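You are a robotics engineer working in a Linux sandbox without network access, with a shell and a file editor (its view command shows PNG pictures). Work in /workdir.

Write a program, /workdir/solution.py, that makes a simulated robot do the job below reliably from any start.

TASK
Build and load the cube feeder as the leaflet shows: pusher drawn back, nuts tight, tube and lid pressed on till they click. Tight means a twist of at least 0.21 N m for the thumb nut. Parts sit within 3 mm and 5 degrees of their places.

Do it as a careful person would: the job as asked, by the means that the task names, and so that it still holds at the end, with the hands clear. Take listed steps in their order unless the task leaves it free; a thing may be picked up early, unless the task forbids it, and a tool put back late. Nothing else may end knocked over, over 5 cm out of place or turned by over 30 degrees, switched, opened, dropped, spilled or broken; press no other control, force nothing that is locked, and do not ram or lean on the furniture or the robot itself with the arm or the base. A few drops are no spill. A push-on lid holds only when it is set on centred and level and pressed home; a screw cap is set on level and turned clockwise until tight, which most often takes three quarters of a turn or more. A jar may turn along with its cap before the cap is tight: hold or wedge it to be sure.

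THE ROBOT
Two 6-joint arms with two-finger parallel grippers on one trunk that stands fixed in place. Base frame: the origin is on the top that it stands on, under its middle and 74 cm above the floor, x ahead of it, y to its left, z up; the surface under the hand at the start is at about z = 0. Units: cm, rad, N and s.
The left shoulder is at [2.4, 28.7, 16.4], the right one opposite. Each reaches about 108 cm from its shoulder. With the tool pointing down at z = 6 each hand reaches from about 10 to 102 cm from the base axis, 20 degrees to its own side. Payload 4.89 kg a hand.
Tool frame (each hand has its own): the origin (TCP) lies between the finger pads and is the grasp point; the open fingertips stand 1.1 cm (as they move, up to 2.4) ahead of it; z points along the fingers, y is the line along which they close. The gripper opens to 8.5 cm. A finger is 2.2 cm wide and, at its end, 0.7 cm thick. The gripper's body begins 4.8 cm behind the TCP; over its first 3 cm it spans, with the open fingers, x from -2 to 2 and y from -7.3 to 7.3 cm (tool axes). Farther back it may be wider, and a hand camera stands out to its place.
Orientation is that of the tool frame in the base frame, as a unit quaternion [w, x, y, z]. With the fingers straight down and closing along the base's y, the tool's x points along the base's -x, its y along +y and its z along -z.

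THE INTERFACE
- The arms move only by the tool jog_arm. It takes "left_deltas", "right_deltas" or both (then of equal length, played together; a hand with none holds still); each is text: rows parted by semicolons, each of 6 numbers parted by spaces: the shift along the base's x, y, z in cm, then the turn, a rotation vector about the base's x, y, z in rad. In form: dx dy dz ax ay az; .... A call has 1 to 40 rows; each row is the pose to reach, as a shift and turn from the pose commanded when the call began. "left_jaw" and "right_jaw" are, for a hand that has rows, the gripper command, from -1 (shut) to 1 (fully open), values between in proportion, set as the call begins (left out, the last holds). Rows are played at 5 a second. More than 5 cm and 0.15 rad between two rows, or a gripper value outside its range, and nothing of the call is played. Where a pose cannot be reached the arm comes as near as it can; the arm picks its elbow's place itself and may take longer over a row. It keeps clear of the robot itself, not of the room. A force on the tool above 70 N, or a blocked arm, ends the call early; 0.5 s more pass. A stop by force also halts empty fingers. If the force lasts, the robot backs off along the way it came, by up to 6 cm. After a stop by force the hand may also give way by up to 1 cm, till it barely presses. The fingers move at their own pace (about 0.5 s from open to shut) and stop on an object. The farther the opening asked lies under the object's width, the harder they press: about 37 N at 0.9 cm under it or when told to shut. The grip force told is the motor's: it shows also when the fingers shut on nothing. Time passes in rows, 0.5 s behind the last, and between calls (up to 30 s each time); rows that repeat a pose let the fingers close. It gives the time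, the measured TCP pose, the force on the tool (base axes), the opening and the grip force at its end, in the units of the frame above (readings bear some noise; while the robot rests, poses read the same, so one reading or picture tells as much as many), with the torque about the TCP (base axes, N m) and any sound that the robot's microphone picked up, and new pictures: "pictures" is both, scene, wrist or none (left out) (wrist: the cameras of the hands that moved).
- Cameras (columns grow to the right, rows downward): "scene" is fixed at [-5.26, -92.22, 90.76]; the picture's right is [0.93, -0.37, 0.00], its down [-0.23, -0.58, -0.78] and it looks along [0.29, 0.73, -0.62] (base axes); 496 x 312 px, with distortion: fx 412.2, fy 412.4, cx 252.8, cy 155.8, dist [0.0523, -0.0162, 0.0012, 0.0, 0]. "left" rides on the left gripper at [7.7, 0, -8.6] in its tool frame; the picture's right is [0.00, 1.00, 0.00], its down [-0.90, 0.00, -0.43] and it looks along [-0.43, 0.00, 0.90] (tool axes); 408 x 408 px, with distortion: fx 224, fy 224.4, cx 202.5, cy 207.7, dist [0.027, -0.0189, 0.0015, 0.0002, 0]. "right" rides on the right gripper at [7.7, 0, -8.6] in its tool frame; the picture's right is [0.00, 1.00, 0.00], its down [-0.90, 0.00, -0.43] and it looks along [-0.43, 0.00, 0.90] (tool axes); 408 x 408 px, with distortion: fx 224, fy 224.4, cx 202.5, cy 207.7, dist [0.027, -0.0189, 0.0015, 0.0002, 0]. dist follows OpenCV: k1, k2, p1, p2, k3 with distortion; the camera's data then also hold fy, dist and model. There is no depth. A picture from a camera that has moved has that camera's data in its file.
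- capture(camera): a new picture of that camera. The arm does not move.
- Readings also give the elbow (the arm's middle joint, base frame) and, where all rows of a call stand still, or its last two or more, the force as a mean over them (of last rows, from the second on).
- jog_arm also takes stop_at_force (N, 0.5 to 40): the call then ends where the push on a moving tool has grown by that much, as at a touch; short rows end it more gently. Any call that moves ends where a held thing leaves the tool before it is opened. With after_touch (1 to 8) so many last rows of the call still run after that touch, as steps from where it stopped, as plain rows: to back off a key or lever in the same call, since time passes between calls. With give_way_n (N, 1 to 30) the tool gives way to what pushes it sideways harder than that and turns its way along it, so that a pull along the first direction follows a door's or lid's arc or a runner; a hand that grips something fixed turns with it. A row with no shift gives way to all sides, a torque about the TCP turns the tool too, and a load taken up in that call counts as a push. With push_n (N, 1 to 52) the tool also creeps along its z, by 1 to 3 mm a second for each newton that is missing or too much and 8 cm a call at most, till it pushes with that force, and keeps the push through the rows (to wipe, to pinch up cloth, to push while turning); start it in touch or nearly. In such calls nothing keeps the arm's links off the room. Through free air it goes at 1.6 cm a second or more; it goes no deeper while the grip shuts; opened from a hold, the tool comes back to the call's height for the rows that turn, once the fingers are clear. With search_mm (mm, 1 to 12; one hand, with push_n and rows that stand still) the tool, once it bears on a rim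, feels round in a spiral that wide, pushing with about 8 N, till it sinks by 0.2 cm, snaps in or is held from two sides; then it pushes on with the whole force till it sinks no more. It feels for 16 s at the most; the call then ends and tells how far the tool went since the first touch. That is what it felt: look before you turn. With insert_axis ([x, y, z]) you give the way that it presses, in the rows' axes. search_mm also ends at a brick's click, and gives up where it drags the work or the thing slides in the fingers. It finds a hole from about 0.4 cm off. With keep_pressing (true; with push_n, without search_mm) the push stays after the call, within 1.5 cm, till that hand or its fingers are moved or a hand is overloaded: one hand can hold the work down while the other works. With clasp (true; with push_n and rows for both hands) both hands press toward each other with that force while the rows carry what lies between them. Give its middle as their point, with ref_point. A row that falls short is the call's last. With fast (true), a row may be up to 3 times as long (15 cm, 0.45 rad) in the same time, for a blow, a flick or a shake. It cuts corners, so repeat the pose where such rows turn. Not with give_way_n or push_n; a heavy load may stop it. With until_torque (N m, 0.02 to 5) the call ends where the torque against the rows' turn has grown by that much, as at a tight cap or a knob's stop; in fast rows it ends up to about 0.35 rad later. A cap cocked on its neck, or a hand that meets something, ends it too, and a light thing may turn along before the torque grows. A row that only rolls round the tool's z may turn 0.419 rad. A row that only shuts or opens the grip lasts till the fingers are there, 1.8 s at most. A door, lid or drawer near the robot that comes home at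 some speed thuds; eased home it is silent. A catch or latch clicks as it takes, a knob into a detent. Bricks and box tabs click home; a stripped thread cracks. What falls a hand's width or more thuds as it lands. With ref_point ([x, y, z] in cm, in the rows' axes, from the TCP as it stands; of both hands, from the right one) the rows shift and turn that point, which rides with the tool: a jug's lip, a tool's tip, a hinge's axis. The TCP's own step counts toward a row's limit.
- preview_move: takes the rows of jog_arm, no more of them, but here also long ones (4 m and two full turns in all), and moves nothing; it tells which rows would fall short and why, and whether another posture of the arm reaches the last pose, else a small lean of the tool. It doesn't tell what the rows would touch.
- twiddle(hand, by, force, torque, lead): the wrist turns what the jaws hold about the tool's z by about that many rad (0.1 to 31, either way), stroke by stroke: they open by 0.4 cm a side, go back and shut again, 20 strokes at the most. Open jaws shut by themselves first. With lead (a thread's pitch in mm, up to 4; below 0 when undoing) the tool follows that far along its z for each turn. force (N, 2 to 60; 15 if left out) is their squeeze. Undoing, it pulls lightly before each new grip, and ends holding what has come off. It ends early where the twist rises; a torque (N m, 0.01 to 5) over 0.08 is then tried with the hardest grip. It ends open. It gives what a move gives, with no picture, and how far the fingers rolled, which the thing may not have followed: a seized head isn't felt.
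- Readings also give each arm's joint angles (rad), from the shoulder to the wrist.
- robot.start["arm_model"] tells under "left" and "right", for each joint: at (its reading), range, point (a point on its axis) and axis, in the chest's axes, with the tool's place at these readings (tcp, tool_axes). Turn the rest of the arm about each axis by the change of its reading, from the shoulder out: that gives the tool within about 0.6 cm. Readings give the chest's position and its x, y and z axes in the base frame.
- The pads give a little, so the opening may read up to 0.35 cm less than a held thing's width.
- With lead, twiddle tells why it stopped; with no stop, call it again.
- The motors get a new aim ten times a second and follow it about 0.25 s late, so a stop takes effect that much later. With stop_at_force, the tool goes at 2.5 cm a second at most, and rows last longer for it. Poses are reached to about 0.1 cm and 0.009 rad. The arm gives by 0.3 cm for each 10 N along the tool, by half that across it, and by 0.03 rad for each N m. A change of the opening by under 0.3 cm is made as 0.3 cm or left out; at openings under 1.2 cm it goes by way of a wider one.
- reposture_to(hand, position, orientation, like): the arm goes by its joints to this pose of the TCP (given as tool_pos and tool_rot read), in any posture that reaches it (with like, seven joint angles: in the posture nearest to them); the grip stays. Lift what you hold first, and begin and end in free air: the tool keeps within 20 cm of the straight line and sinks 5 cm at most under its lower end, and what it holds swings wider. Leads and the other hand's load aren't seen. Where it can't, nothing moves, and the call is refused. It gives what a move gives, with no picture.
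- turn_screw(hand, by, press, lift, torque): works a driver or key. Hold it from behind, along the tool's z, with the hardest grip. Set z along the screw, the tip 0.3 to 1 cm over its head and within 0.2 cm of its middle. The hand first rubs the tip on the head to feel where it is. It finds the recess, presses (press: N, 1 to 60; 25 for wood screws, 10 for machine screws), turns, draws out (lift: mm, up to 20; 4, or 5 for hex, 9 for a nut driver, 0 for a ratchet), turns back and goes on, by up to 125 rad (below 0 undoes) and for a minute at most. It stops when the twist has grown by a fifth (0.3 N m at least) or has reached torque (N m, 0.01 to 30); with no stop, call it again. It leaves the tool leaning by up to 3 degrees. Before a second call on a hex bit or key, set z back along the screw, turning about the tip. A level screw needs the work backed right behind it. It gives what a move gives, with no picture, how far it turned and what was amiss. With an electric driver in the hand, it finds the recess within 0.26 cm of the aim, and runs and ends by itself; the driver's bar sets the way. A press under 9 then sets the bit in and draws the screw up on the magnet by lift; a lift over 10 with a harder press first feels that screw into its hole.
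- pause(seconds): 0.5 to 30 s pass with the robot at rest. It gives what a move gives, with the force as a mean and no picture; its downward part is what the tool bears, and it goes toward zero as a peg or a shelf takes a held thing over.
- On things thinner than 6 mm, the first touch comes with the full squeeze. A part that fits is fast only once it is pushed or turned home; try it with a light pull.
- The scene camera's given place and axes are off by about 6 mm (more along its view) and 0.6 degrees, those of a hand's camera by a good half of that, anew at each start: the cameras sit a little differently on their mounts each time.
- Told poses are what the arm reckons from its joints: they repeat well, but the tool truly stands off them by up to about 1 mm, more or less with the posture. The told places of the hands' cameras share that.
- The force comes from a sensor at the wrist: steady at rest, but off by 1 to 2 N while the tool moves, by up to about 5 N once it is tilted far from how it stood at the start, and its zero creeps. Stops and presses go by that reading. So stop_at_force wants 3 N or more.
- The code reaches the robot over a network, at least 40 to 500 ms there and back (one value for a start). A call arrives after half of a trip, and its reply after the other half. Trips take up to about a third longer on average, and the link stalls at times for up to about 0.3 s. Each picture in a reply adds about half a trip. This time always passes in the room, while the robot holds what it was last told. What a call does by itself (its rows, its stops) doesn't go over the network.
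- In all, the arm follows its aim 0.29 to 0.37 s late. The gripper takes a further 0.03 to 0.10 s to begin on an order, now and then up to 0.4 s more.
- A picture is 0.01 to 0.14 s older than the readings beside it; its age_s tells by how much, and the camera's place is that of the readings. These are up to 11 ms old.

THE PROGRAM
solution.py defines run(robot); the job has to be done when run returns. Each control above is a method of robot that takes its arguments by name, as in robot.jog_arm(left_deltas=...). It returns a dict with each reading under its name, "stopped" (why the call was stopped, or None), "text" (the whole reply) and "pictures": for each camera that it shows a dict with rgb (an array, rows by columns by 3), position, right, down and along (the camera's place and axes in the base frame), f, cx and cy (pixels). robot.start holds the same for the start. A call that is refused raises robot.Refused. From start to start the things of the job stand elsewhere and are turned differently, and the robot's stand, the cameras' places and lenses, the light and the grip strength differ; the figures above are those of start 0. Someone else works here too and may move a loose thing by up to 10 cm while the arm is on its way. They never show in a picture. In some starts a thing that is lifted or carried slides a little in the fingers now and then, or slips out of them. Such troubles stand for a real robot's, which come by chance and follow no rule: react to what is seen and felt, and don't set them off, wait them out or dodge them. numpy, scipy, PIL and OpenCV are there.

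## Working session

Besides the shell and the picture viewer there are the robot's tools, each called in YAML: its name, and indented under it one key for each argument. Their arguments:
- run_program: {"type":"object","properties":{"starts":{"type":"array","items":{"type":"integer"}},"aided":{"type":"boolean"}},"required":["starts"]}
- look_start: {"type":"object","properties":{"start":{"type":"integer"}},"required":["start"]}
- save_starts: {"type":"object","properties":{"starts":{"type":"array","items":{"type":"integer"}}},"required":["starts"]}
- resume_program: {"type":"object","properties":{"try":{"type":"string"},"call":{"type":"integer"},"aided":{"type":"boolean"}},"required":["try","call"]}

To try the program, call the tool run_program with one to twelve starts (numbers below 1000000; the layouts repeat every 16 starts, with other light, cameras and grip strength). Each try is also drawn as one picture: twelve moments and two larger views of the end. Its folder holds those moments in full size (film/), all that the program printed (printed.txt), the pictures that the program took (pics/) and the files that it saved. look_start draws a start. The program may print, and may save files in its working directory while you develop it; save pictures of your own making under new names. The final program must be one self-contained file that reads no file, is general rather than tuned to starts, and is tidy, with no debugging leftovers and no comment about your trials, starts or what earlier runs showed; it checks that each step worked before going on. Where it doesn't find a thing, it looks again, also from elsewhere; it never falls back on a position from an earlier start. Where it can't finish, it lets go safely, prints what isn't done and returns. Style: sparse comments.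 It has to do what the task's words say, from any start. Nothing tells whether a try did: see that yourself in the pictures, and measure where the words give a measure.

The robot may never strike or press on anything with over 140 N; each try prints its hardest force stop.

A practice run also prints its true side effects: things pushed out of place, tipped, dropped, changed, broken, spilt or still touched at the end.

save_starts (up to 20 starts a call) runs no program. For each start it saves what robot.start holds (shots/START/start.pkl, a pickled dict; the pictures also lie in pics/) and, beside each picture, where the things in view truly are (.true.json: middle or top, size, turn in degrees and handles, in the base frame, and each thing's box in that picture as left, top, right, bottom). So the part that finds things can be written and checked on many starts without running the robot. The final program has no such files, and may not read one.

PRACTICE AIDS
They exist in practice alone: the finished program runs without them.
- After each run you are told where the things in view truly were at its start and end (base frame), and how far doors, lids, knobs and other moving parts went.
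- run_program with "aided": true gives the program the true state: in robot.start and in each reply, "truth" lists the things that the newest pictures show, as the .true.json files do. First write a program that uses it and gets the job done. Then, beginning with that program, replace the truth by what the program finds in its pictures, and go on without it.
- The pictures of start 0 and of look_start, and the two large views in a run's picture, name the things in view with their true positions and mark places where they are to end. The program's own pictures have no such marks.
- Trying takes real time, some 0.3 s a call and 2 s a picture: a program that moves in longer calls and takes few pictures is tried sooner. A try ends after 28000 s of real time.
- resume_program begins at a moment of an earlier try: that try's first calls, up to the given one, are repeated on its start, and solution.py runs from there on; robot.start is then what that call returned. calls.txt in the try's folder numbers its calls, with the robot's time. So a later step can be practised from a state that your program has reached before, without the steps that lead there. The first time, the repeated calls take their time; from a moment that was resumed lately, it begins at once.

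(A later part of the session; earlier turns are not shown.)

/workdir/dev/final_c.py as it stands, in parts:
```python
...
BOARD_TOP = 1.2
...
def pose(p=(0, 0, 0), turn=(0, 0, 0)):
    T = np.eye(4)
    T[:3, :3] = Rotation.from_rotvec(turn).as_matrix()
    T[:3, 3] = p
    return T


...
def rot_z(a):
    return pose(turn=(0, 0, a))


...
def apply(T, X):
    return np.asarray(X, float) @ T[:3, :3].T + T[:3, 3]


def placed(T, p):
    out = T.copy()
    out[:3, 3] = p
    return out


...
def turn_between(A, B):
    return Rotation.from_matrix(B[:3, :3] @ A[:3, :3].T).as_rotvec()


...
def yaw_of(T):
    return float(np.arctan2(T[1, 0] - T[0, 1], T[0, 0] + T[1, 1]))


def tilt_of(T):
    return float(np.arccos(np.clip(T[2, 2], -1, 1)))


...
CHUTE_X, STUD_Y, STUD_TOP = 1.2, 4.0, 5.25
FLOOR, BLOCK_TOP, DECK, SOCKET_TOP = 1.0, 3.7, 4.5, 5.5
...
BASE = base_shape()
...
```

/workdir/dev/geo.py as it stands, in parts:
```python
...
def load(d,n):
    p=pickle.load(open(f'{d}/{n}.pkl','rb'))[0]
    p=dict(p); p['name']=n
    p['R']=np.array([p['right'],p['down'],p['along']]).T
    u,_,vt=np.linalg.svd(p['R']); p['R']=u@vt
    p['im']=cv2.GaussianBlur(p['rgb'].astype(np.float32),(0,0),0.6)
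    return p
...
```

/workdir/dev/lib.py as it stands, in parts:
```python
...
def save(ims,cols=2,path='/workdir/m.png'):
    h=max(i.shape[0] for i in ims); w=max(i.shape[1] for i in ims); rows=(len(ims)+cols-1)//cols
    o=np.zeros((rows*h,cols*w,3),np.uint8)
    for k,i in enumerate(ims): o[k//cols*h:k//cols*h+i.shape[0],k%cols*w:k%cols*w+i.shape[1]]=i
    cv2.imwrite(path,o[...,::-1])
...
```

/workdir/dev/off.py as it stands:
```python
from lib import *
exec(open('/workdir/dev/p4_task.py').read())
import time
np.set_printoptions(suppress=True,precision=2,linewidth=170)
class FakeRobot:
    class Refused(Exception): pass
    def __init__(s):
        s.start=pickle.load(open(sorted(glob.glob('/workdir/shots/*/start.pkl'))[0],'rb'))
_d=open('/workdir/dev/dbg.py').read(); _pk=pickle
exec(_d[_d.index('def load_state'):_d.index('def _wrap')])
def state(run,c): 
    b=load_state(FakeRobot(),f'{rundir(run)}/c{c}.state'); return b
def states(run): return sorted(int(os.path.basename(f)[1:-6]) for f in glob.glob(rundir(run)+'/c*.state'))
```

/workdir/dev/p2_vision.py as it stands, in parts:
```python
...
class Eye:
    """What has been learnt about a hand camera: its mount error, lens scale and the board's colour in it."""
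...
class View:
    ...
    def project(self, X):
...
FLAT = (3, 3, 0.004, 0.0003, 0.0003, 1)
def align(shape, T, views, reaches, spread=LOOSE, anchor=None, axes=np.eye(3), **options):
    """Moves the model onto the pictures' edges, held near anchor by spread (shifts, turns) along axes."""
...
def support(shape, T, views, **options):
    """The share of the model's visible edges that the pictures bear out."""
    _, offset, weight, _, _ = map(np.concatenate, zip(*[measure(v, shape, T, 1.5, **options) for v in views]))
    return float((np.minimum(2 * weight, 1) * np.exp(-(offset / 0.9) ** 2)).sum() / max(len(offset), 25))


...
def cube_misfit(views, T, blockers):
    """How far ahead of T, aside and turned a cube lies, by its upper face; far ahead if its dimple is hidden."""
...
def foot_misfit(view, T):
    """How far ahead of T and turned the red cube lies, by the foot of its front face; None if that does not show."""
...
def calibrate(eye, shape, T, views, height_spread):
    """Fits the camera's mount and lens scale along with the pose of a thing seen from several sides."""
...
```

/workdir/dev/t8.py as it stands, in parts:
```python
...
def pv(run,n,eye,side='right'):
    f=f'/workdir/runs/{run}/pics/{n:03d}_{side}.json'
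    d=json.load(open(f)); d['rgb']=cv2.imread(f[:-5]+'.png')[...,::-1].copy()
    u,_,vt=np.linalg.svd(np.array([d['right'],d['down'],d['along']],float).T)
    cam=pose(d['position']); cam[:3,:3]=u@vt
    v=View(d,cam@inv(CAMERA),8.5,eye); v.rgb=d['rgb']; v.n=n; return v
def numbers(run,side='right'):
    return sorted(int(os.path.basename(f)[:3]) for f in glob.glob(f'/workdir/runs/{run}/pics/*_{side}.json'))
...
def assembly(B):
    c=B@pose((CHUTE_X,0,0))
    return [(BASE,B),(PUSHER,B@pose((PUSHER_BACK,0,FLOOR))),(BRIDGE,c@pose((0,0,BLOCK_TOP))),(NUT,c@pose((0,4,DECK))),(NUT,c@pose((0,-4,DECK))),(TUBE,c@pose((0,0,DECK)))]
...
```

run_program:
  starts: [134,135,136,137,138,139,140,141,142,143,144,145]

```text
start 134: the program ran to its end; ended at 746 s after 363 calls; force stops 0; side effects: none; picture: runs/051_start134/film.png
truly, at the start (base frame, cm): feeder base middle [32.9, 1.0, 3.8], turned 5.0 degrees; pusher middle [33.7, 28.5, 3.3], turned 94.0 degrees; bridge plate middle [23.9, 23.3, 2.1], turned 99.0 degrees; test cube middle [28.9, -28.3, 2.5], turned -95.0 degrees; test cube middle [44.7, -20.8, 2.5], turned -63.0 degrees; test cube middle [27.8, -22.2, 2.5], turned -162.0 degrees; thumb nut middle [34.6, 11.1, 2.0], turned -107.0 degrees; thumb nut middle [18.3, 4.0, 1.4], turned -103.0 degrees; cube tube middle [29.5, -10.4, 4.5], turned -91.0 degrees; tube lid middle [21.2, -12.2, 2.5], turned -19.0 degrees; feeder leaflet middle [58.0, 0.0, 13.3], turned -90.0 degrees; blue plug middle [49.2, 37.7, 0.7], turned -15.0 degrees; blue plug middle [45.8, 37.7, 0.7], turned -176.0 degrees; green plug middle [42.2, 37.7, 0.7], turned -5.0 degrees; green plug middle [38.8, 37.7, 0.7], turned -64.0 degrees; white plug middle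 [35.2, 37.7, 0.7], turned -5.0 degrees
truly, at the end (base frame, cm): feeder base middle [32.9, 1.2, 3.8], turned 5.0 degrees; pusher middle [29.1, 0.8, 4.7], turned 5.0 degrees; bridge plate middle [34.1, 1.2, 5.8], turned 5.0 degrees; test cube middle [34.0, 1.2, 3.5], turned -85.0 degrees; test cube middle [34.1, 1.2, 6.0], turned -85.0 degrees; test cube middle [34.1, 1.3, 8.4], turned -176.0 degrees; thumb nut middle [33.8, 5.3, 6.4], turned 115.0 degrees; thumb nut middle [34.5, -2.7, 6.4], turned -104.0 degrees; cube tube middle [34.1, 1.2, 9.0], turned -86.0 degrees; tube lid middle [34.1, 1.2, 12.8], turned 4.0 degrees; green plug middle [38.8, 37.7, 0.7], turned -64.0 degrees; green plug middle [42.2, 37.7, 0.7], turned -5.0 degrees; green lead middle [40.5, 49.4, 0.2]; white plug middle [35.2, 37.7, 0.7], turned -5.0 degrees; blue plug middle [45.8, 37.7, 0.7], turned -176.0 degrees; white lead middle [33.5, 49.4, 0.2]
The feeder is built and loaded.

start 135: the program ran to its end; ended at 787 s after 350 calls; force stops 0; side effects: none; picture: runs/051_start135/film.png
truly, at the start (base frame, cm): feeder base middle [42.4, -5.4, 3.8], turned -5.0 degrees; pusher middle [42.4, 21.8, 3.7], turned 83.0 degrees; bridge plate middle [23.5, 1.5, 2.0], turned 175.0 degrees; test cube middle [22.1, -30.2, 1.3], turned -3.0 degrees; test cube middle [34.8, -22.6, 2.5], turned 73.0 degrees; test cube middle [28.3, -11.6, 2.5], turned -170.0 degrees; thumb nut middle [27.7, 25.5, 0.8], turned 50.0 degrees; thumb nut middle [36.2, 26.4, 0.8], turned -37.0 degrees; cube tube middle [47.2, -17.4, 4.5], turned -42.0 degrees; tube lid middle [43.7, -31.8, 2.5], turned -146.0 degrees; feeder leaflet middle [62.7, -5.4, 13.3], turned -90.0 degrees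; blue plug middle [54.2, 32.7, 0.7], turned -15.0 degrees; blue plug middle [50.8, 32.7, 0.7], turned -176.0 degrees; green plug middle [47.2, 32.7, 0.7], turned -5.0 degrees; green plug middle [43.7, 32.7, 0.7], turned -64.0 degrees; white plug middle [40.2, 32.7, 0.7], turned -5.0 degrees
truly, at the end (base frame, cm): feeder base middle [42.4, -5.4, 3.8], turned -5.0 degrees; pusher middle [38.6, -5.1, 4.7], turned -5.0 degrees; bridge plate middle [43.6, -5.5, 5.8], turned 175.0 degrees; test cube middle [43.6, -5.4, 6.0], turned 84.0 degrees; test cube middle [43.7, -5.6, 8.4], turned 175.0 degrees; thumb nut middle [44.0, -1.5, 6.4], turned 102.0 degrees; thumb nut middle [43.3, -9.4, 6.4], turned -23.0 degrees; cube tube middle [43.6, -5.5, 9.0], turned -4.0 degrees; tube lid middle [43.6, -5.5, 12.8], turned 176.0 degrees; white lead middle [38.5, 44.5, 0.2]; green lead middle [45.5, 44.5, 0.2]; red lead middle [31.5, 44.5, 0.2]; white plug middle [40.2, 32.7, 0.7], turned -5.0 degrees; white plug middle [36.7, 32.7, 0.7], turned -64.0 degrees; green plug middle [43.7, 32.7, 0.7], turned -64.0 degrees; green t-shirt middle [34.0, -59.3, 2.5], its own corners (two of the hem, then the upper outer ends) [[37.8, -60.8, 0.2], [33.8, -55.9, 3.9], [31.8, -48.6, 1.8], [39.2, -69.8, 0.1]], the middle of its top edge [22.1, -54.0, 0.5], 23% lying open
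The feeder is built and loaded.

start 136: the program ran to its end; ended at 842 s after 374 calls; force stops 0; side effects: none; picture: runs/051_start136/film.png
truly, at the start (base frame, cm): feeder base middle [33.5, 0.4, 3.8], turned -19.0 degrees; pusher middle [32.9, 32.8, 1.4], turned 161.0 degrees; bridge plate middle [45.8, 26.3, 2.1], turned 68.0 degrees; test cube middle [36.5, -26.7, 2.5], turned -135.0 degrees; test cube middle [34.0, -14.5, 2.5], turned -98.0 degrees; test cube middle [49.6, -26.7, 2.5], turned 72.0 degrees; thumb nut middle [23.1, 21.7, 1.3], turned -74.0 degrees; thumb nut middle [45.2, 16.5, 2.0], turned 75.0 degrees; cube tube middle [49.2, -8.2, 4.5], turned -175.0 degrees; tube lid middle [23.2, -21.8, 2.3], turned -59.0 degrees; blue plug middle [54.2, 37.7, 0.7], turned -15.0 degrees; blue plug middle [50.8, 37.7, 0.7], turned -176.0 degrees; green plug middle [47.2, 37.7, 0.7], turned -5.0 degrees; feeder leaflet middle [63.3, 1.2, 13.3], turned -91.0 degrees; green plug middle [43.8, 37.7, 0.7], turned -64.0 degrees; blue lead middle [52.5, 49.5, 0.2]
truly, at the end (base frame, cm): feeder base middle [33.5, 0.4, 3.8], turned -18.0 degrees; pusher middle [29.8, 1.7, 4.7], turned -18.0 degrees; bridge plate middle [34.7, 0.0, 5.8], turned 162.0 degrees; test cube middle [34.9, 0.2, 3.5], turned 161.0 degrees; test cube middle [34.8, 0.1, 6.0], turned -109.0 degrees; test cube middle [34.6, -0.1, 8.4], turned 72.0 degrees; thumb nut middle [33.4, -3.7, 6.4], turned -126.0 degrees; thumb nut middle [35.9, 3.9, 6.4], turned 25.0 degrees; cube tube middle [34.7, 0.0, 9.0], turned 162.0 degrees; tube lid middle [34.7, 0.0, 12.8], turned -108.0 degrees; green t-shirt middle [34.0, -54.3, 2.5], its own corners (two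 of the hem, then the upper outer ends) [[37.8, -55.8, 0.2], [33.7, -50.9, 3.9], [31.8, -43.6, 1.8], [39.2, -64.8, 0.1]], the middle of its top edge [22.1, -49.0, 0.5], 23% lying open
Setback: the tube has moved.
The feeder is built and loaded.

start 137: the program ran to its end; ended at 718 s after 380 calls; force stops 0; side effects: none; picture: runs/051_start137/film.png
truly, at the start (base frame, cm): feeder base middle [37.0, -5.0, 3.8], turned -90.0 degrees; pusher middle [37.7, 25.9, 3.2], turned 83.0 degrees; bridge plate middle [35.5, 11.0, 2.1], turned 148.0 degrees; test cube middle [48.4, -27.2, 2.5], turned 175.0 degrees; test cube middle [36.4, -22.4, 2.5], turned 88.0 degrees; test cube middle [28.8, -27.8, 2.5], turned -169.0 degrees; thumb nut middle [27.8, -4.1, 2.0], turned -48.0 degrees; thumb nut middle [45.1, 14.4, 2.0], turned -131.0 degrees; cube tube middle [47.9, -18.7, 4.5], turned -8.0 degrees; tube lid middle [22.6, -12.5, 2.1], turned -180.0 degrees; feeder leaflet middle [62.5, -5.6, 13.3], turned -92.0 degrees; blue plug middle [54.2, 32.7, 0.7], turned -15.0 degrees; blue plug middle [50.8, 32.7, 0.7], turned -176.0 degrees; green plug middle [47.2, 32.7, 0.7], turned -5.0 degrees; green plug middle [43.7, 32.7, 0.7], turned -64.0 degrees; white plug middle [40.2, 32.7, 0.7], turned -5.0 degrees
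truly, at the end (base frame, cm): feeder base middle [37.0, -5.0, 3.8], turned -90.0 degrees; pusher middle [37.0, -1.1, 4.7], turned -90.0 degrees; bridge plate middle [36.9, -6.1, 5.8], turned 90.0 degrees; test cube middle [37.1, -6.1, 6.0], turned 89.0 degrees; test cube middle [36.9, -6.1, 8.4], turned -178.0 degrees; thumb nut middle [41.0, -6.2, 6.4], turned -107.0 degrees; thumb nut middle [33.0, -6.1, 6.4], turned 166.0 degrees; cube tube middle [36.9, -6.1, 9.0], turned -1.0 degrees; tube lid middle [36.9, -6.1, 12.8], turned 179.0 degrees; white lead middle [38.5, 44.5, 0.2]; green lead middle [45.5, 44.5, 0.2]; red lead middle [31.5, 44.5, 0.2]; white plug middle [40.2, 32.7, 0.7], turned -5.0 degrees; white plug middle [36.7, 32.7, 0.7], turned -64.0 degrees; green plug middle [43.7, 32.7, 0.7], turned -64.0 degrees; green t-shirt middle [34.0, -59.3, 2.5], its own corners (two of the hem, then the upper outer ends) [[37.8, -60.8, 0.2], [33.8, -55.9, 3.9], [31.8, -48.6, 1.8], [39.2, -69.8, 0.1]], the middle of its top edge [22.1, -54.0, 0.5], 23% lying open
Setback: the red cube had bounced toward the outlet.
Setback: the lid has moved.
The feeder is built and loaded.

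start 138: the program ran to its end; ended at 735 s after 371 calls; force stops 0; side effects: none; picture: runs/051_start138/film.png
truly, at the start (base frame, cm): feeder base middle [37.0, -5.0, 3.8], turned -90.0 degrees; pusher middle [41.1, 8.3, 3.7], turned -8.0 degrees; bridge plate middle [27.9, 17.1, 2.1], turned -109.0 degrees; test cube middle [23.6, -35.1, 1.3], turned -125.0 degrees; test cube middle [38.0, -22.4, 2.5], turned -81.0 degrees; test cube middle [27.3, -17.9, 2.5], turned -5.0 degrees; thumb nut middle [26.0, 7.9, 2.0], turned -17.0 degrees; thumb nut middle [41.6, 24.0, 1.2], turned 27.0 degrees; cube tube middle [49.6, -10.1, 4.5], turned 173.0 degrees; tube lid middle [28.8, -28.4, 2.5], turned -93.0 degrees; feeder leaflet middle [63.0, -5.0, 13.3], turned -90.0 degrees; blue plug middle [54.2, 32.7, 0.7], turned -15.0 degrees; blue plug middle [50.8, 32.7, 0.7], turned -176.0 degrees; green plug middle [47.2, 32.7, 0.7], turned -5.0 degrees; green plug middle [43.8, 32.7, 0.7], turned -64.0 degrees; white plug middle [40.2, 32.7, 0.7], turned -5.0 degrees
truly, at the end (base frame, cm): feeder base middle [36.9, -4.8, 3.8], turned -90.0 degrees; pusher middle [36.9, -1.0, 4.7], turned -90.0 degrees; bridge plate middle [36.9, -6.0, 5.8], turned -90.0 degrees; test cube middle [37.0, -6.1, 6.0], turned -91.0 degrees; test cube middle [36.9, -6.1, 8.4], turned -1.0 degrees; thumb nut middle [40.9, -6.0, 6.4], turned -73.0 degrees; thumb nut middle [32.9, -6.0, 6.4], turned -17.0 degrees; cube tube middle [36.9, -6.0, 9.0], turned 179.0 degrees; tube lid middle [36.9, -6.0, 12.8], turned -91.0 degrees; white lead middle [38.5, 44.4, 0.2]; green lead middle [45.5, 44.4, 0.2]; white plug middle [40.2, 32.7, 0.7], turned -5.0 degrees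; white plug middle [36.8, 32.7, 0.7], turned -64.0 degrees; green plug middle [43.8, 32.7, 0.7], turned -64.0 degrees; green t-shirt middle [34.0, -59.3, 2.5], its own corners (two of the hem, then the upper outer ends) [[37.8, -60.8, 0.2], [33.7, -55.9, 3.9], [31.8, -48.6, 1.8], [39.2, -69.8, 0.1]], the middle of its top edge [22.1, -54.0, 0.5], 23% lying open; red plug middle [33.2, 32.7, 0.7], turned -4.0 degrees
Setback: the first nut has moved.
The feeder is built and loaded.

start 139: the program ran to its end; ended at 953 s after 435 calls; force stops 0; side effects: none; picture: runs/051_start139/film.png
truly, at the start (base frame, cm): feeder base middle [24.2, -2.1, 3.7], turned -170.0 degrees; pusher middle [35.0, 10.0, 3.7], turned 139.0 degrees; bridge plate middle [33.3, 22.9, 2.1], turned 159.0 degrees; test cube middle [40.4, -36.2, 1.3], turned -26.0 degrees; test cube middle [37.7, -16.5, 2.5], turned -175.0 degrees; test cube middle [24.1, -29.8, 2.5], turned 170.0 degrees; thumb nut middle [41.6, 24.0, 1.0], turned 71.0 degrees; thumb nut middle [39.1, 1.8, 2.0], turned -179.0 degrees; cube tube middle [44.7, -4.9, 4.5], turned 82.0 degrees; tube lid middle [38.2, -27.8, 2.5], turned -95.0 degrees; feeder leaflet middle [58.2, -5.1, 13.3], turned -90.0 degrees; blue plug middle [49.2, 32.7, 0.7], turned -15.0 degrees; blue plug middle [45.8, 32.7, 0.7], turned -176.0 degrees; green plug middle [42.2, 32.7, 0.7], turned -5.0 degrees; green plug middle [38.8, 32.7, 0.7], turned -64.0 degrees; white plug middle [35.2, 32.7, 0.7], turned -5.0 degrees
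truly, at the end (base frame, cm): feeder base middle [24.6, -1.7, 3.7], turned -177.0 degrees; pusher middle [28.5, -1.4, 4.7], turned -177.0 degrees; bridge plate middle [23.3, -1.8, 5.7], turned -177.0 degrees; test cube middle [23.8, -1.8, 3.3], turned -87.0 degrees; test cube middle [23.4, -1.9, 5.8], turned -87.0 degrees; test cube middle [23.3, -1.8, 8.3], turned -178.0 degrees; thumb nut middle [23.2, 2.2, 6.3], turned 15.0 degrees; thumb nut middle [23.6, -5.8, 6.3], turned 135.0 degrees; cube tube middle [23.3, -1.8, 8.9], turned 93.0 degrees; tube lid middle [23.2, -1.8, 12.7], turned -87.0 degrees; green lead middle [40.5, 44.4, 0.2]; white lead middle [33.5, 44.4, 0.2]; blue lead middle [47.5, 44.5, 0.2]; green plug middle [38.8, 32.7, 0.7], turned -64.0 degrees; green plug middle [42.2, 32.7, 0.7], turned -5.0 degrees; white plug middle [35.2, 32.7, 0.7], turned -5.0 degrees
Setback: the second nut is not on its stud.
Setback: the red cube had bounced toward the outlet.
The feeder is built and loaded.

start 140: the program ran to its end; ended at 704 s after 357 calls; force stops 0; side effects: none; picture: runs/051_start140/film.png
truly, at the start (base frame, cm): feeder base middle [40.2, -2.0, 3.8], turned 146.0 degrees; pusher middle [45.3, 22.2, 3.7], turned 123.0 degrees; bridge plate middle [27.1, 27.7, 2.1], turned -118.0 degrees; test cube middle [20.1, -12.8, 1.3], turned -139.0 degrees; test cube middle [41.7, -20.0, 2.5], turned 111.0 degrees; test cube middle [24.7, -3.9, 2.5], turned -77.0 degrees; thumb nut middle [26.9, 7.8, 2.0], turned 13.0 degrees; thumb nut middle [44.9, 13.7, 2.0], turned -167.0 degrees; cube tube middle [47.3, -15.5, 4.5], turned 160.0 degrees; tube lid middle [35.6, -26.0, 2.5], turned 18.0 degrees; feeder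 leaflet middle [62.4, 0.7, 13.3], turned -89.0 degrees; blue plug middle [50.8, 37.7, 0.7], turned -176.0 degrees; green plug middle [47.2, 37.7, 0.7], turned -5.0 degrees; blue plug middle [54.2, 37.7, 0.7], turned -15.0 degrees; green plug middle [43.8, 37.7, 0.7], turned -64.0 degrees; white plug middle [40.2, 37.7, 0.7], turned -5.0 degrees
truly, at the end (base frame, cm): feeder base middle [40.1, -1.9, 3.8], turned 146.0 degrees; pusher middle [43.3, -4.1, 4.7], turned 146.0 degrees; bridge plate middle [39.2, -1.2, 5.8], turned -34.0 degrees; test cube middle [39.1, -1.2, 6.0], turned 56.0 degrees; thumb nut middle [36.9, -4.5, 6.4], turned -23.0 degrees; thumb nut middle [41.4, 2.1, 6.4], turned 159.0 degrees; cube tube middle [39.2, -1.2, 9.0], turned 145.0 degrees; white plug middle [40.2, 37.7, 0.7], turned -5.0 degrees; green t-shirt middle [34.0, -54.3, 2.5], its own corners (two of the hem, then the upper outer ends) [[37.8, -55.8, 0.2], [33.7, -50.9, 3.9], [31.8, -43.6, 1.8], [39.2, -64.8, 0.1]], the middle of its top edge [22.1, -49.0, 0.5], 23% lying open; white plug middle [36.8, 37.7, 0.7], turned -64.0 degrees; green plug middle [43.8, 37.7, 0.7], turned -64.0 degrees; white lead middle [38.5, 49.4, 0.2]; red plug middle [33.2, 37.7, 0.7], turned -4.0 degrees; green lead middle [45.5, 49.4, 0.2]; green plug middle [47.2, 37.7, 0.7], turned -5.0 degrees; red lead middle [31.5, 49.5, 0.2]
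Setback: the left arm was stopped: stopped in row 9 (left hand): the held thing left the tool; the commanded pose is now the measured one.
The feeder is built and loaded.

start 141: the program ran to its end; ended at 837 s after 367 calls; force stops 0; side effects: none; picture: runs/051_start141/film.png
truly, at the start (base frame, cm): feeder base middle [36.0, -15.8, 3.8], turned -90.0 degrees; pusher middle [43.3, -1.6, 3.7], turned 68.0 degrees; bridge plate middle [27.2, 14.4, 1.7], turned 113.0 degrees; test cube middle [36.7, -43.3, 2.5], turned 38.0 degrees; test cube middle [35.6, -31.0, 2.5], turned -122.0 degrees; test cube middle [27.5, -42.0, 2.5], turned 7.0 degrees; thumb nut middle [45.1, -14.8, 2.0], turned 137.0 degrees; thumb nut middle [36.6, 2.8, 2.0], turned 157.0 degrees; cube tube middle [48.4, -25.7, 4.5], turned -151.0 degrees; tube lid middle [46.3, -38.5, 2.5], turned 34.0 degrees; feeder leaflet middle [62.5, -13.4, 13.3], turned -90.0 degrees; feeder kit board middle [36.0, -15.8, 0.6], turned -90.0 degrees; green plug middle [47.2, 22.7, 0.7], turned -5.0 degrees; blue plug middle [50.8, 22.7, 0.7], turned -176.0 degrees; green plug middle [43.7, 22.7, 0.7], turned -64.0 degrees; blue plug middle [54.2, 22.7, 0.7], turned -15.0 degrees
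truly, at the end (base frame, cm): feeder base middle [36.0, -15.7, 3.8], turned -91.0 degrees; pusher middle [36.1, -11.8, 4.7], turned -91.0 degrees; bridge plate middle [36.0, -16.9, 5.8], turned 89.0 degrees; test cube middle [36.0, -16.8, 3.5], turned 0.0 degrees; test cube middle [36.0, -16.8, 6.0], turned -93.0 degrees; test cube middle [35.9, -16.8, 8.4], turned -3.0 degrees; thumb nut middle [40.0, -16.9, 6.4], turned 137.0 degrees; thumb nut middle [32.0, -16.8, 6.4], turned 87.0 degrees; cube tube middle [36.0, -16.9, 9.0], turned 179.0 degrees; tube lid middle [36.0, -16.9, 12.8], turned -1.0 degrees; white lead middle [38.5, 34.5, 0.2]; red lead middle [31.5, 34.5, 0.2]; yellow lead middle [24.5, 34.4, 0.2]; white plug middle [40.2, 22.7, 0.7], turned -5.0 degrees; white plug middle [36.7, 22.7, 0.7], turned -64.0 degrees; green plug middle [43.7, 22.7, 0.7], turned -64.0 degrees
Setback: the pusher has moved.
The feeder is built and loaded.

start 142: the program ran to its end; ended at 722 s after 379 calls; force stops 0; side effects: none; picture: runs/051_start142/film.png
truly, at the start (base frame, cm): feeder base middle [38.3, -0.8, 3.8], turned 141.0 degrees; pusher middle [40.3, 14.4, 3.7], turned -158.0 degrees; bridge plate middle [26.8, 21.6, 2.1], turned 82.0 degrees; test cube middle [43.2, -28.5, 2.5], turned 25.0 degrees; test cube middle [33.9, -16.1, 2.5], turned -84.0 degrees; test cube middle [27.8, -34.2, 1.3], turned 38.0 degrees; thumb nut middle [24.4, -1.0, 2.0], turned -168.0 degrees; thumb nut middle [23.8, 6.5, 2.0], turned -77.0 degrees; cube tube middle [41.7, -14.6, 4.5], turned -106.0 degrees; tube lid middle [25.5, -25.2, 2.5], turned -119.0 degrees; blue plug middle [54.2, 32.7, 0.7], turned -15.0 degrees; blue plug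 middle [50.8, 32.7, 0.7], turned -176.0 degrees; green plug middle [47.2, 32.7, 0.7], turned -5.0 degrees; green plug middle [43.7, 32.7, 0.7], turned -64.0 degrees; feeder leaflet middle [60.4, -6.0, 13.3], turned -88.0 degrees; white plug middle [40.2, 32.7, 0.7], turned -5.0 degrees
truly, at the end (base frame, cm): feeder base middle [38.2, -0.8, 3.8], turned 141.0 degrees; pusher middle [41.2, -3.2, 4.7], turned 141.0 degrees; bridge plate middle [37.3, -0.1, 5.8], turned 141.0 degrees; test cube middle [37.4, -0.1, 6.0], turned -129.0 degrees; test cube middle [37.2, -0.1, 8.4], turned -40.0 degrees; thumb nut middle [39.8, 3.1, 6.4], turned 153.0 degrees; thumb nut middle [34.7, -3.1, 6.4], turned -116.0 degrees; cube tube middle [37.3, -0.1, 9.0], turned -129.0 degrees; tube lid middle [37.3, -0.1, 12.8], turned -129.0 degrees; white lead middle [38.5, 44.5, 0.2]; green lead middle [45.5, 44.5, 0.2]; red lead middle [31.5, 44.5, 0.2]; white plug middle [40.2, 32.7, 0.7], turned -5.0 degrees; white plug middle [36.7, 32.7, 0.7], turned -64.0 degrees; green plug middle [43.7, 32.7, 0.7], turned -64.0 degrees; green t-shirt middle [34.0, -59.3, 2.5], its own corners (two of the hem, then the upper outer ends) [[37.8, -60.8, 0.2], [33.8, -55.9, 3.9], [31.8, -48.6, 1.8], [39.2, -69.8, 0.1]], the middle of its top edge [22.1, -54.0, 0.5], 23% lying open
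Setback: the bridge has moved.
Setback: the red cube lies askew before the pusher.
The feeder is built and loaded.

start 143: the program ran to its end; ended at 680 s after 371 calls; force stops 0; side effects: none; picture: runs/051_start143/film.png
truly, at the start (base frame, cm): feeder base middle [37.0, -4.3, 3.8], turned -90.0 degrees; pusher middle [46.5, 14.6, 3.7], turned -26.0 degrees; bridge plate middle [28.7, 16.8, 2.1], turned -169.0 degrees; test cube middle [26.6, -29.1, 2.5], turned -24.0 degrees; test cube middle [45.6, -22.9, 2.5], turned 54.0 degrees; test cube middle [42.2, -30.5, 2.5], turned 40.0 degrees; thumb nut middle [25.2, 0.6, 2.0], turned 56.0 degrees; thumb nut middle [46.4, 7.0, 2.0], turned 44.0 degrees; cube tube middle [47.0, -2.5, 4.5], turned 71.0 degrees; tube lid middle [34.7, -33.5, 2.1], turned 0.0 degrees; blue plug middle [50.8, 32.7, 0.7], turned -176.0 degrees; blue plug middle [54.2, 32.7, 0.7], turned -15.0 degrees; green plug middle [47.2, 32.7, 0.7], turned -5.0 degrees; green plug middle [43.7, 32.7, 0.7], turned -64.0 degrees; feeder leaflet middle [63.0, -9.6, 13.3], turned -92.0 degrees; white plug middle [40.2, 32.7, 0.7], turned -5.0 degrees
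truly, at the end (base frame, cm): feeder base middle [36.9, -4.1, 3.8], turned -91.0 degrees; pusher middle [36.9, -0.2, 4.7], turned -91.0 degrees; bridge plate middle [36.8, -5.3, 5.8], turned -91.0 degrees; test cube middle [36.9, -5.4, 3.5], turned -1.0 degrees; test cube middle [36.9, -5.2, 6.0], turned 90.0 degrees; test cube middle [36.8, -5.2, 8.4], turned 1.0 degrees; thumb nut middle [40.9, -5.4, 6.4], turned -5.0 degrees; thumb nut middle [32.9, -5.3, 6.4], turned -141.0 degrees; cube tube middle [36.8, -5.3, 9.0], turned 89.0 degrees; tube lid middle [36.8, -5.3, 12.8], turned -1.0 degrees; green lead middle [45.5, 44.5, 0.2]; white plug middle [40.2, 32.7, 0.7], turned -5.0 degrees; white plug middle [36.7, 32.7, 0.7], turned -64.0 degrees; green plug middle [43.7, 32.7, 0.7], turned -64.0 degrees; green t-shirt middle [34.0, -59.3, 2.5], its own corners (two of the hem, then the upper outer ends) [[37.8, -60.8, 0.2], [33.8, -55.9, 3.9], [31.8, -48.6, 1.8], [39.2, -69.8, 0.1]], the middle of its top edge [22.1, -54.0, 0.5], 23% lying open; red plug middle [33.2, 32.7, 0.7], turned -4.0 degrees
Setback: the pusher is not where it was.
Setback: the red cube had bounced toward the outlet.
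The feeder is built and loaded.

start 144: the program ran to its end; ended at 694 s after 321 calls; force stops 0; side effects: none; picture: runs/051_start144/film.png
truly, at the start (base frame, cm): feeder base middle [37.6, -0.9, 3.8], turned -92.0 degrees; pusher middle [35.8, 15.8, 3.7], turned 96.0 degrees; bridge plate middle [26.9, 4.2, 2.1], turned -175.0 degrees; test cube middle [53.2, -26.0, 1.3], turned 178.0 degrees; test cube middle [45.4, -21.3, 2.5], turned 41.0 degrees; test cube middle [24.8, -16.1, 2.5], turned 78.0 degrees; thumb nut middle [27.5, 15.7, 2.0], turned -2.0 degrees; thumb nut middle [26.8, 22.3, 2.0], turned 45.0 degrees; cube tube middle [48.9, -3.5, 4.5], turned -125.0 degrees; tube lid middle [30.5, -26.4, 2.5], turned -29.0 degrees; feeder leaflet middle [63.1, 2.7, 13.3], turned -90.0 degrees; blue plug middle [54.2, 37.7, 0.7], turned -15.0 degrees; blue plug middle [50.8, 37.7, 0.7], turned -176.0 degrees; green plug middle [47.2, 37.7, 0.7], turned -5.0 degrees; green plug middle [43.8, 37.7, 0.7], turned -64.0 degrees; white plug middle [40.2, 37.7, 0.7], turned -5.0 degrees
truly, at the end (base frame, cm): feeder base middle [37.5, -1.0, 3.8], turned -93.0 degrees; pusher middle [37.6, 2.9, 4.7], turned -93.0 degrees; bridge plate middle [37.4, -2.1, 5.8], turned -93.0 degrees; test cube middle [37.4, -2.0, 6.0], turned -3.0 degrees; test cube middle [37.3, -2.2, 8.4], turned 87.0 degrees; thumb nut middle [33.4, -1.9, 6.4], turned -54.0 degrees; thumb nut middle [41.4, -2.4, 6.4], turned 16.0 degrees; cube tube middle [37.4, -2.1, 9.0], turned -93.0 degrees; tube lid middle [37.4, -2.1, 12.8], turned -2.0 degrees; white plug middle [40.2, 37.7, 0.7], turned -5.0 degrees; green t-shirt middle [34.0, -54.3, 2.5],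 its own corners (two of the hem, then the upper outer ends) [[37.8, -55.8, 0.2], [33.7, -50.9, 3.9], [31.8, -43.6, 1.8], [39.2, -64.8, 0.1]], the middle of its top edge [22.1, -49.0, 0.5], 23% lying open; white plug middle [36.8, 37.7, 0.7], turned -64.0 degrees; green plug middle [43.8, 37.7, 0.7], turned -64.0 degrees; green lead middle [45.5, 49.4, 0.2]; green plug middle [47.2, 37.7, 0.7], turned -5.0 degrees; blue plug middle [50.8, 37.7, 0.7], turned -176.0 degrees
The feeder is built and loaded.

start 145: the program ran to its end; ended at 766 s after 368 calls; force stops 0; side effects: none; picture: runs/051_start145/film.png
truly, at the start (base frame, cm): feeder base middle [37.0, -10.0, 3.8], turned -90.0 degrees; pusher middle [28.8, 9.8, 3.7], turned 129.0 degrees; bridge plate middle [29.8, 20.3, 1.8], turned 139.0 degrees; test cube middle [30.4, -22.2, 2.5], turned -120.0 degrees; test cube middle [44.0, -21.6, 2.5], turned 99.0 degrees; test cube middle [32.6, -28.6, 2.5], turned -6.0 degrees; thumb nut middle [45.7, -7.7, 2.0], turned 11.0 degrees; cube tube middle [47.4, -15.7, 4.5], turned 27.0 degrees; tube lid middle [51.1, -36.2, 2.1], turned 14.0 degrees; feeder leaflet middle [63.0, -10.0, 13.3], turned -90.0 degrees; blue plug middle [54.2, 27.7, 0.7], turned -15.0 degrees; blue plug middle [50.8, 27.7, 0.7], turned -176.0 degrees; green plug middle [47.2, 27.7, 0.7], turned -5.0 degrees; green plug middle [43.7, 27.7, 0.7], turned -64.0 degrees; white plug middle [40.2, 27.7, 0.7], turned -5.0 degrees; white plug middle [36.7, 27.7, 0.7], turned -64.0 degrees
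truly, at the end (base frame, cm): feeder base middle [36.9, -9.8, 3.8], turned -90.0 degrees; pusher middle [36.9, -5.9, 4.7], turned -90.0 degrees; bridge plate middle [36.9, -11.0, 5.8], turned 90.0 degrees; test cube middle [37.0, -11.0, 3.5], turned 179.0 degrees; test cube middle [37.0, -10.9, 6.0], turned 1.0 degrees; test cube middle [36.8, -11.0, 8.4], turned 1.0 degrees; thumb nut middle [32.9, -11.0, 6.4], turned -137.0 degrees; thumb nut middle [40.9, -11.0, 6.4], turned -48.0 degrees; cube tube middle [36.9, -11.0, 9.0], turned 0.0 degrees; tube lid middle [36.9, -11.0, 12.8], turned 0.0 degrees; green lead middle [45.5, 39.5, 0.2]; blue lead middle [52.5, 39.5, 0.2]; white plug middle [40.2, 27.7, 0.7], turned -5.0 degrees; green plug middle [43.7, 27.7, 0.7], turned -64.0 degrees; green plug middle [47.2, 27.7, 0.7], turned -5.0 degrees; green t-shirt middle [34.0, -64.3, 2.5], its own corners (two of the hem, then the upper outer ends) [[37.8, -65.8, 0.2], [33.8, -60.9, 3.9], [31.8, -53.6, 1.8], [39.2, -74.8, 0.1]], the middle of its top edge [22.1, -59.0, 0.5], 23% lying open
The feeder is built and loaded.
```

```bash
cd /workdir; cat > dev/sheet.py <<'E'
import json,glob,numpy as np,cv2,sys
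run,a,b=sys.argv[1],int(sys.argv[2]),int(sys.argv[3]); S=int(sys.argv[4]) if len(sys.argv)>4 else 200
ims=[]
for f in sorted(glob.glob(f'/workdir/runs/{run}/pics/*.png')):
    name=f.split('/')[-1][:-4]; n=int(name[:3])
    if not a<=n<=b or 'scene' in name: continue
    im=cv2.resize(cv2.imread(f),(S,S),interpolation=cv2.INTER_AREA)
    cv2.putText(im,name[:5],(3,14),0,0.5,(0,0,255),1); ims.append(im)
k=1400//S
while len(ims)%k: ims.append(ims[0]*0)
cv2.imwrite('/workdir/m.png',np.vstack([np.hstack(ims[i:i+k]) for i in range(0,len(ims),k)]))
E
python3 dev/sheet.py 051_start139 280 440
```

```text
(no output)
```

View /workdir/m.png

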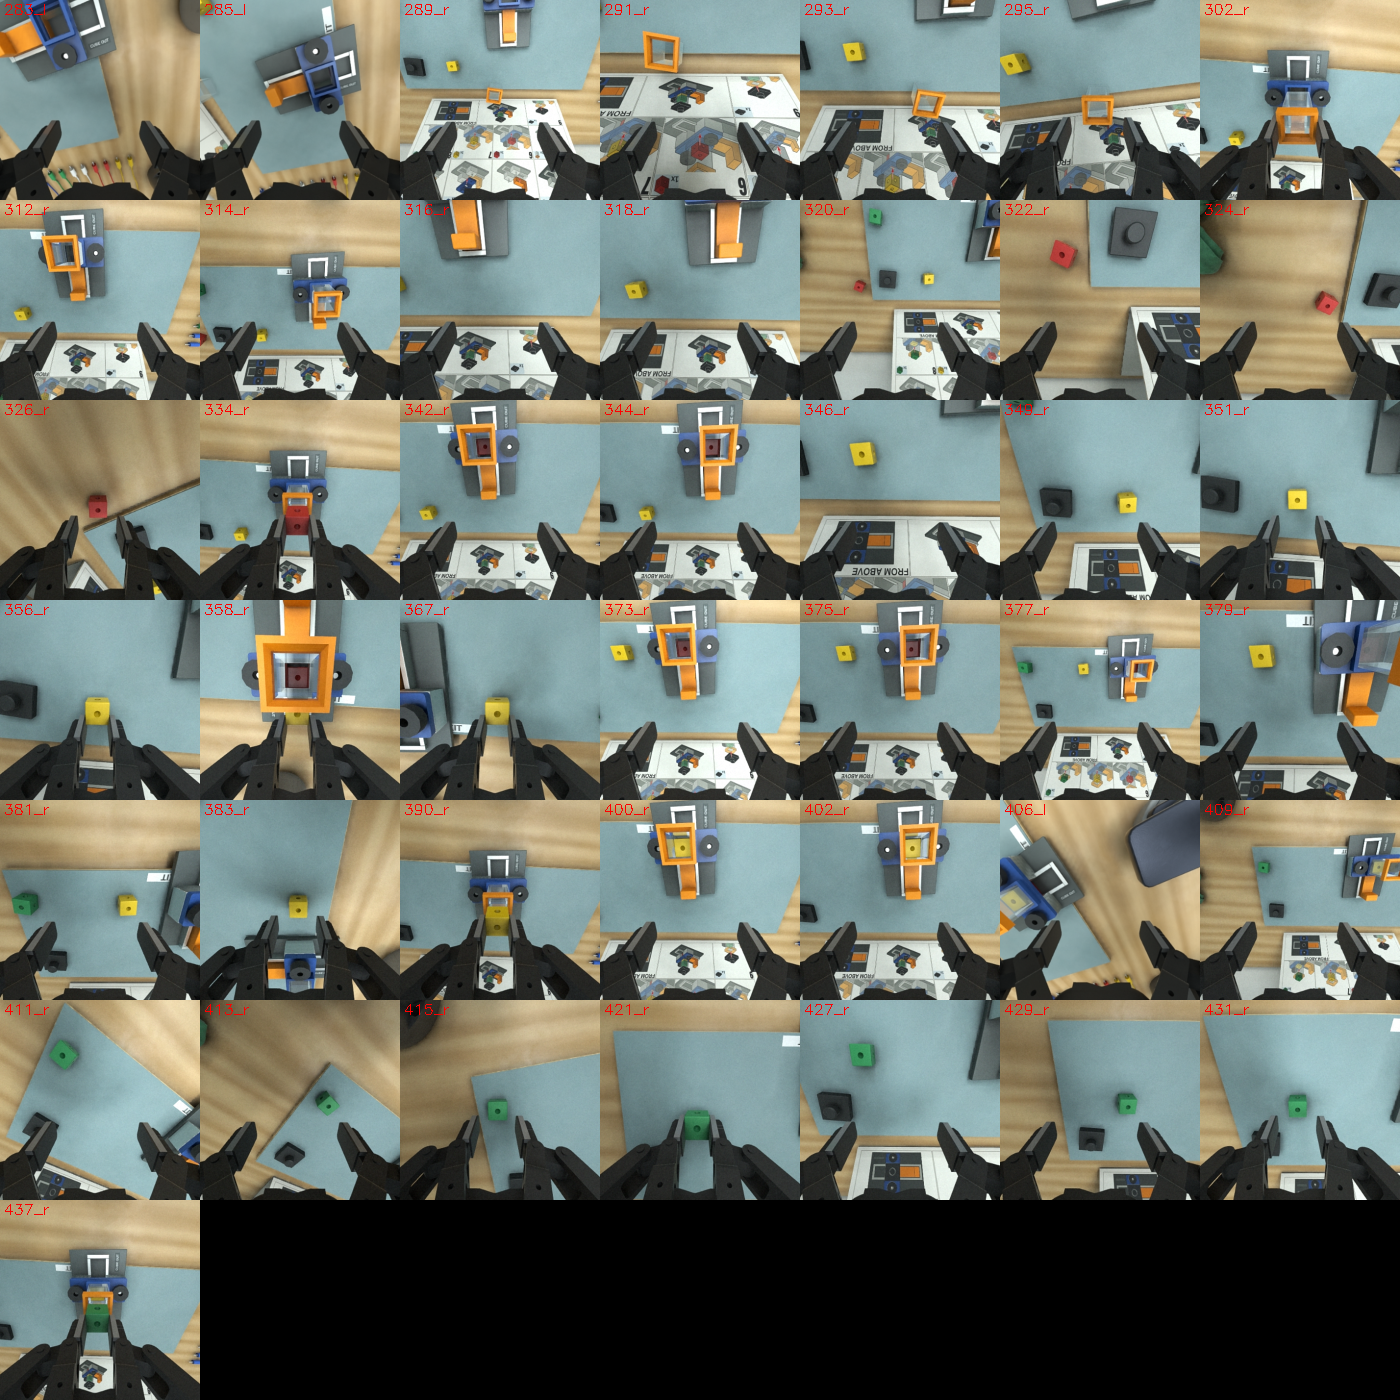

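```bash
cd /workdir/dev; ls ../runs/051_start139/pics | grep png | awk -F_ '$1>436' | tr '\n' ' '; cat > t19.py <<'E'
from t8 import *
def cal(run,guess,side):
    eye=Eye(); ns=[n for n in numbers(run,side) if n>0]
    vs=[pv(run,n,eye,side) for n in ns[:7]]
    T=align(BASE,guess,vs[2:3],(12,8,5,4,3,2,1.5),(3,3,0.3,0.01,0.01,1))
    T=calibrate(eye,BASE,placed(T,(*T[:2,3],BOARD_TOP)),vs[2:7],0.02)
    print('cal',[round(support(BASE,T,[v]),2) for v in vs[2:7]],T[:3,3],np.degrees(turn_between(np.eye(4),T)),np.degrees(tilt_of(T)))
    return eye,T
def check(run,g0,g1,groups):
    eyes={}
    for side in ('left','right'): eyes[side],B=cal(run,pose((*g0[:2],BOARD_TOP),(0,0,np.radians(g0[2]))),side)
    B=placed(rot_z(np.radians(g1[2]-g0[2]))@B,(*g1[:2],B[2,3])); ims=[]
    for side,ns in groups:
        vs=[pv(run,n,eyes[side],side) for n in ns]
        B2=align(BASE,B,vs,(6,4,3,2,1.5,1.2),FLAT,blockers=assembly(B)[1:])
        print(ns,B2[:3,3],round(np.degrees(yaw_of(B2)),1),round(support(BASE,B2,vs,blockers=assembly(B2)[1:]),2))
        home=B2@pose((CHUTE_X,0,FLOOR))
        if len(ns)==2: cube_misfit(vs,home,assembly(B2)); v=vs[0]; c=v.project(apply(B2,(1.2,0,3.5)))[0].astype(int)
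        else: print(foot_misfit(vs[0],home)); v=vs[0]; c=v.project(apply(B2,(2.45,0,1)))[0].astype(int)
        c=np.clip(c,36,372)
        im=cv2.resize(v.rgb[c[1]-36:c[1]+36,c[0]-36:c[0]+36],None,fx=4,fy=4,interpolation=cv2.INTER_CUBIC)
        ims.append((255*(im/255.)**0.6).astype(np.uint8))
    save(ims,4)
E
python3 sheet.py 051_start139 436 480; cp ../m.png ../m2.png; python3 - <<'E'
from t19 import *
check('051_start139',(24.2,-2.1,-170),(24.6,-1.7,-177),[('right',(342,344)),('right',(373,375)),('left',(406,))])
E
```

```text
437_right.png 447_right.png 449_right.png 453_left.png 456_right.png 458_right.png 460_right.png 462_right.png 468_right.png 479_right.png 481_right.png 483_right.png 485_right.png cal [0.81, 0.8, 0.83, 0.72, 0.8] [24.39 -1.97  1.2 ] [   1.89   -0.12 -170.04] 1.2744006636175744
cal [0.85, 0.81, 0.8, 0.81, 0.81] [24.37 -2.07  1.2 ] [   1.91   -0.06 -170.18] 1.2845883151874669
(342, 344) [24.76 -1.72  1.2 ] -176.9 0.88
misfit 2.22 [0.28 0.03] -0.3
(373, 375) [24.77 -1.72  1.2 ] -176.9 0.87
misfit 2.13 [-0.07  0.02] 0.2
(406,) [24.83 -1.65  1.2 ] -176.7 0.81
foot -0.24 -0.1 25.0 [-0.3  -0.3  -0.32 -0.3  -0.32 -0.3  -0.32]
(np.float64(-0.2426315789473681), np.float64(-0.0017543859649125318))
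```

View /workdir/m.png

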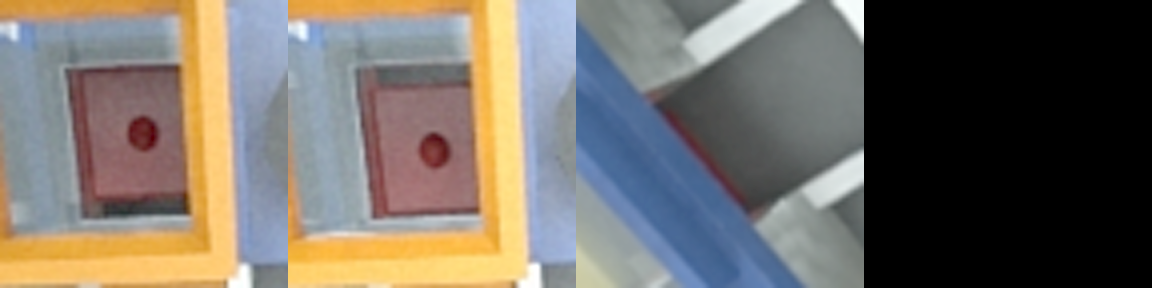

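View /workdir/m2.png

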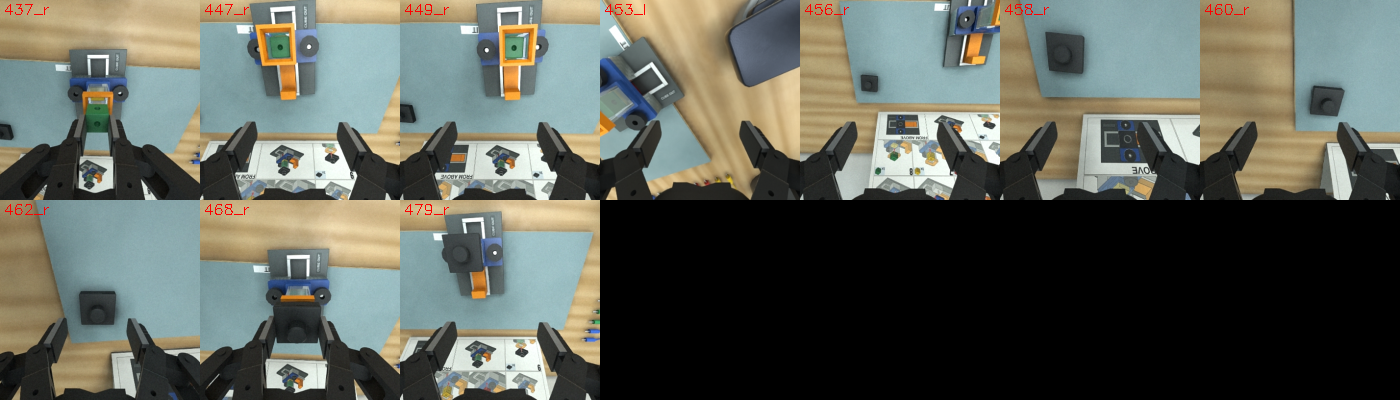

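```bash
cd /workdir/dev; python3 - <<'E'
from t19 import *
import shutil
check('051_start139',(24.2,-2.1,-170),(24.6,-1.7,-177),[('left',(406,)),('left',(453,))]); shutil.copy('/workdir/m.png','/workdir/m2.png')
for s in ('left','right'):
  for n in numbers('051_start136',s):
    if n>280:
        d=json.load(open(f'/workdir/runs/051_start136/pics/{n}_{s}.json')); print(n,s,np.round(d['position'],1),end=' | ')
E
```

```text
cal [0.81, 0.8, 0.83, 0.72, 0.8] [24.39 -1.97  1.2 ] [   1.89   -0.12 -170.04] 1.2744006636175744
cal [0.85, 0.81, 0.8, 0.81, 0.81] [24.37 -2.07  1.2 ] [   1.91   -0.06 -170.18] 1.2845883151874669
(406,) [24.83 -1.65  1.2 ] -176.7 0.81
foot -0.24 -0.1 25.0 [-0.3  -0.3  -0.32 -0.3  -0.32 -0.3  -0.32]
(np.float64(-0.2426315789473681), np.float64(-0.0017543859649125318))
(453,) [24.82 -1.65  1.2 ] -176.7 0.8
foot -0.24 -0.1 26.0 [-0.32 -0.3  -0.32 -0.32 -0.32 -0.3  -0.3 ]
(np.float64(-0.24157894736842073), np.float64(-0.001403508771930058))
282 right [30.1  0.2 27.3] | 284 right [37.  -9.  27.2] | 286 right [22.   2.9 22.2] | 288 right [29.5 -0.3 22.1] | 290 right [ 30.6 -17.7  34.1] | 292 right [ 35.6 -22.3  18.8] | 294 right [ 28.6 -31.2  18.7] | 296 right [ 31.  -32.   17.2] | 303 right [27.4  2.3 25.9] | 311 right [34.8  2.1 26.2] | 313 right [34.8 -2.3 26.3] | 315 right [29.  -9.6 34. ] | 317 right [ 33.1 -10.1  18.7] | 320 right [ 26.2 -19.1  18.6] | 322 right [ 26.5 -13.5  17.1] | 328 right [27.5  2.3 26. ] | 338 right [34.8  2.1 26.3] | 341 right [34.8 -2.3 26.3] | 343 right [48.8 -4.7 19.2] | 345 right [ 39.3 -17.8  34.1] | 347 right [ 46.4 -23.5  18.9] | 349 right [ 45.6 -35.   18.8] | 351 right [ 42.4 -24.4  17.1] | 358 right [27.4  2.4 26.1] | 368 right [34.8  2.1 26.3] | 370 right [34.8 -2.2 26.2] | 372 right [48.8 -4.7 19.2] | 374 right [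 21.7 -14.4  33.9] | 376 right [ 20.1 -18.7  18.7] | 379 right [ 19.2 -30.1  18.6] | 381 right [ 15.1 -20.4  16.8] | 388 right [ 25.6 -20.9  17.1] | 393 right [ 29.2 -17.5  18.7] | 395 right [ 22.2 -26.5  18.5] | 397 right [ 23.4 -25.8  15.6] | 405 right [27.4  2.4 24.5] | 414 right [33.9  4.4 28.9] | 416 right [26.8 -4.5 28.9] | 418 right [22.   2.9 22.2] | 420 right [29.4 -0.1 22.2] | 
```

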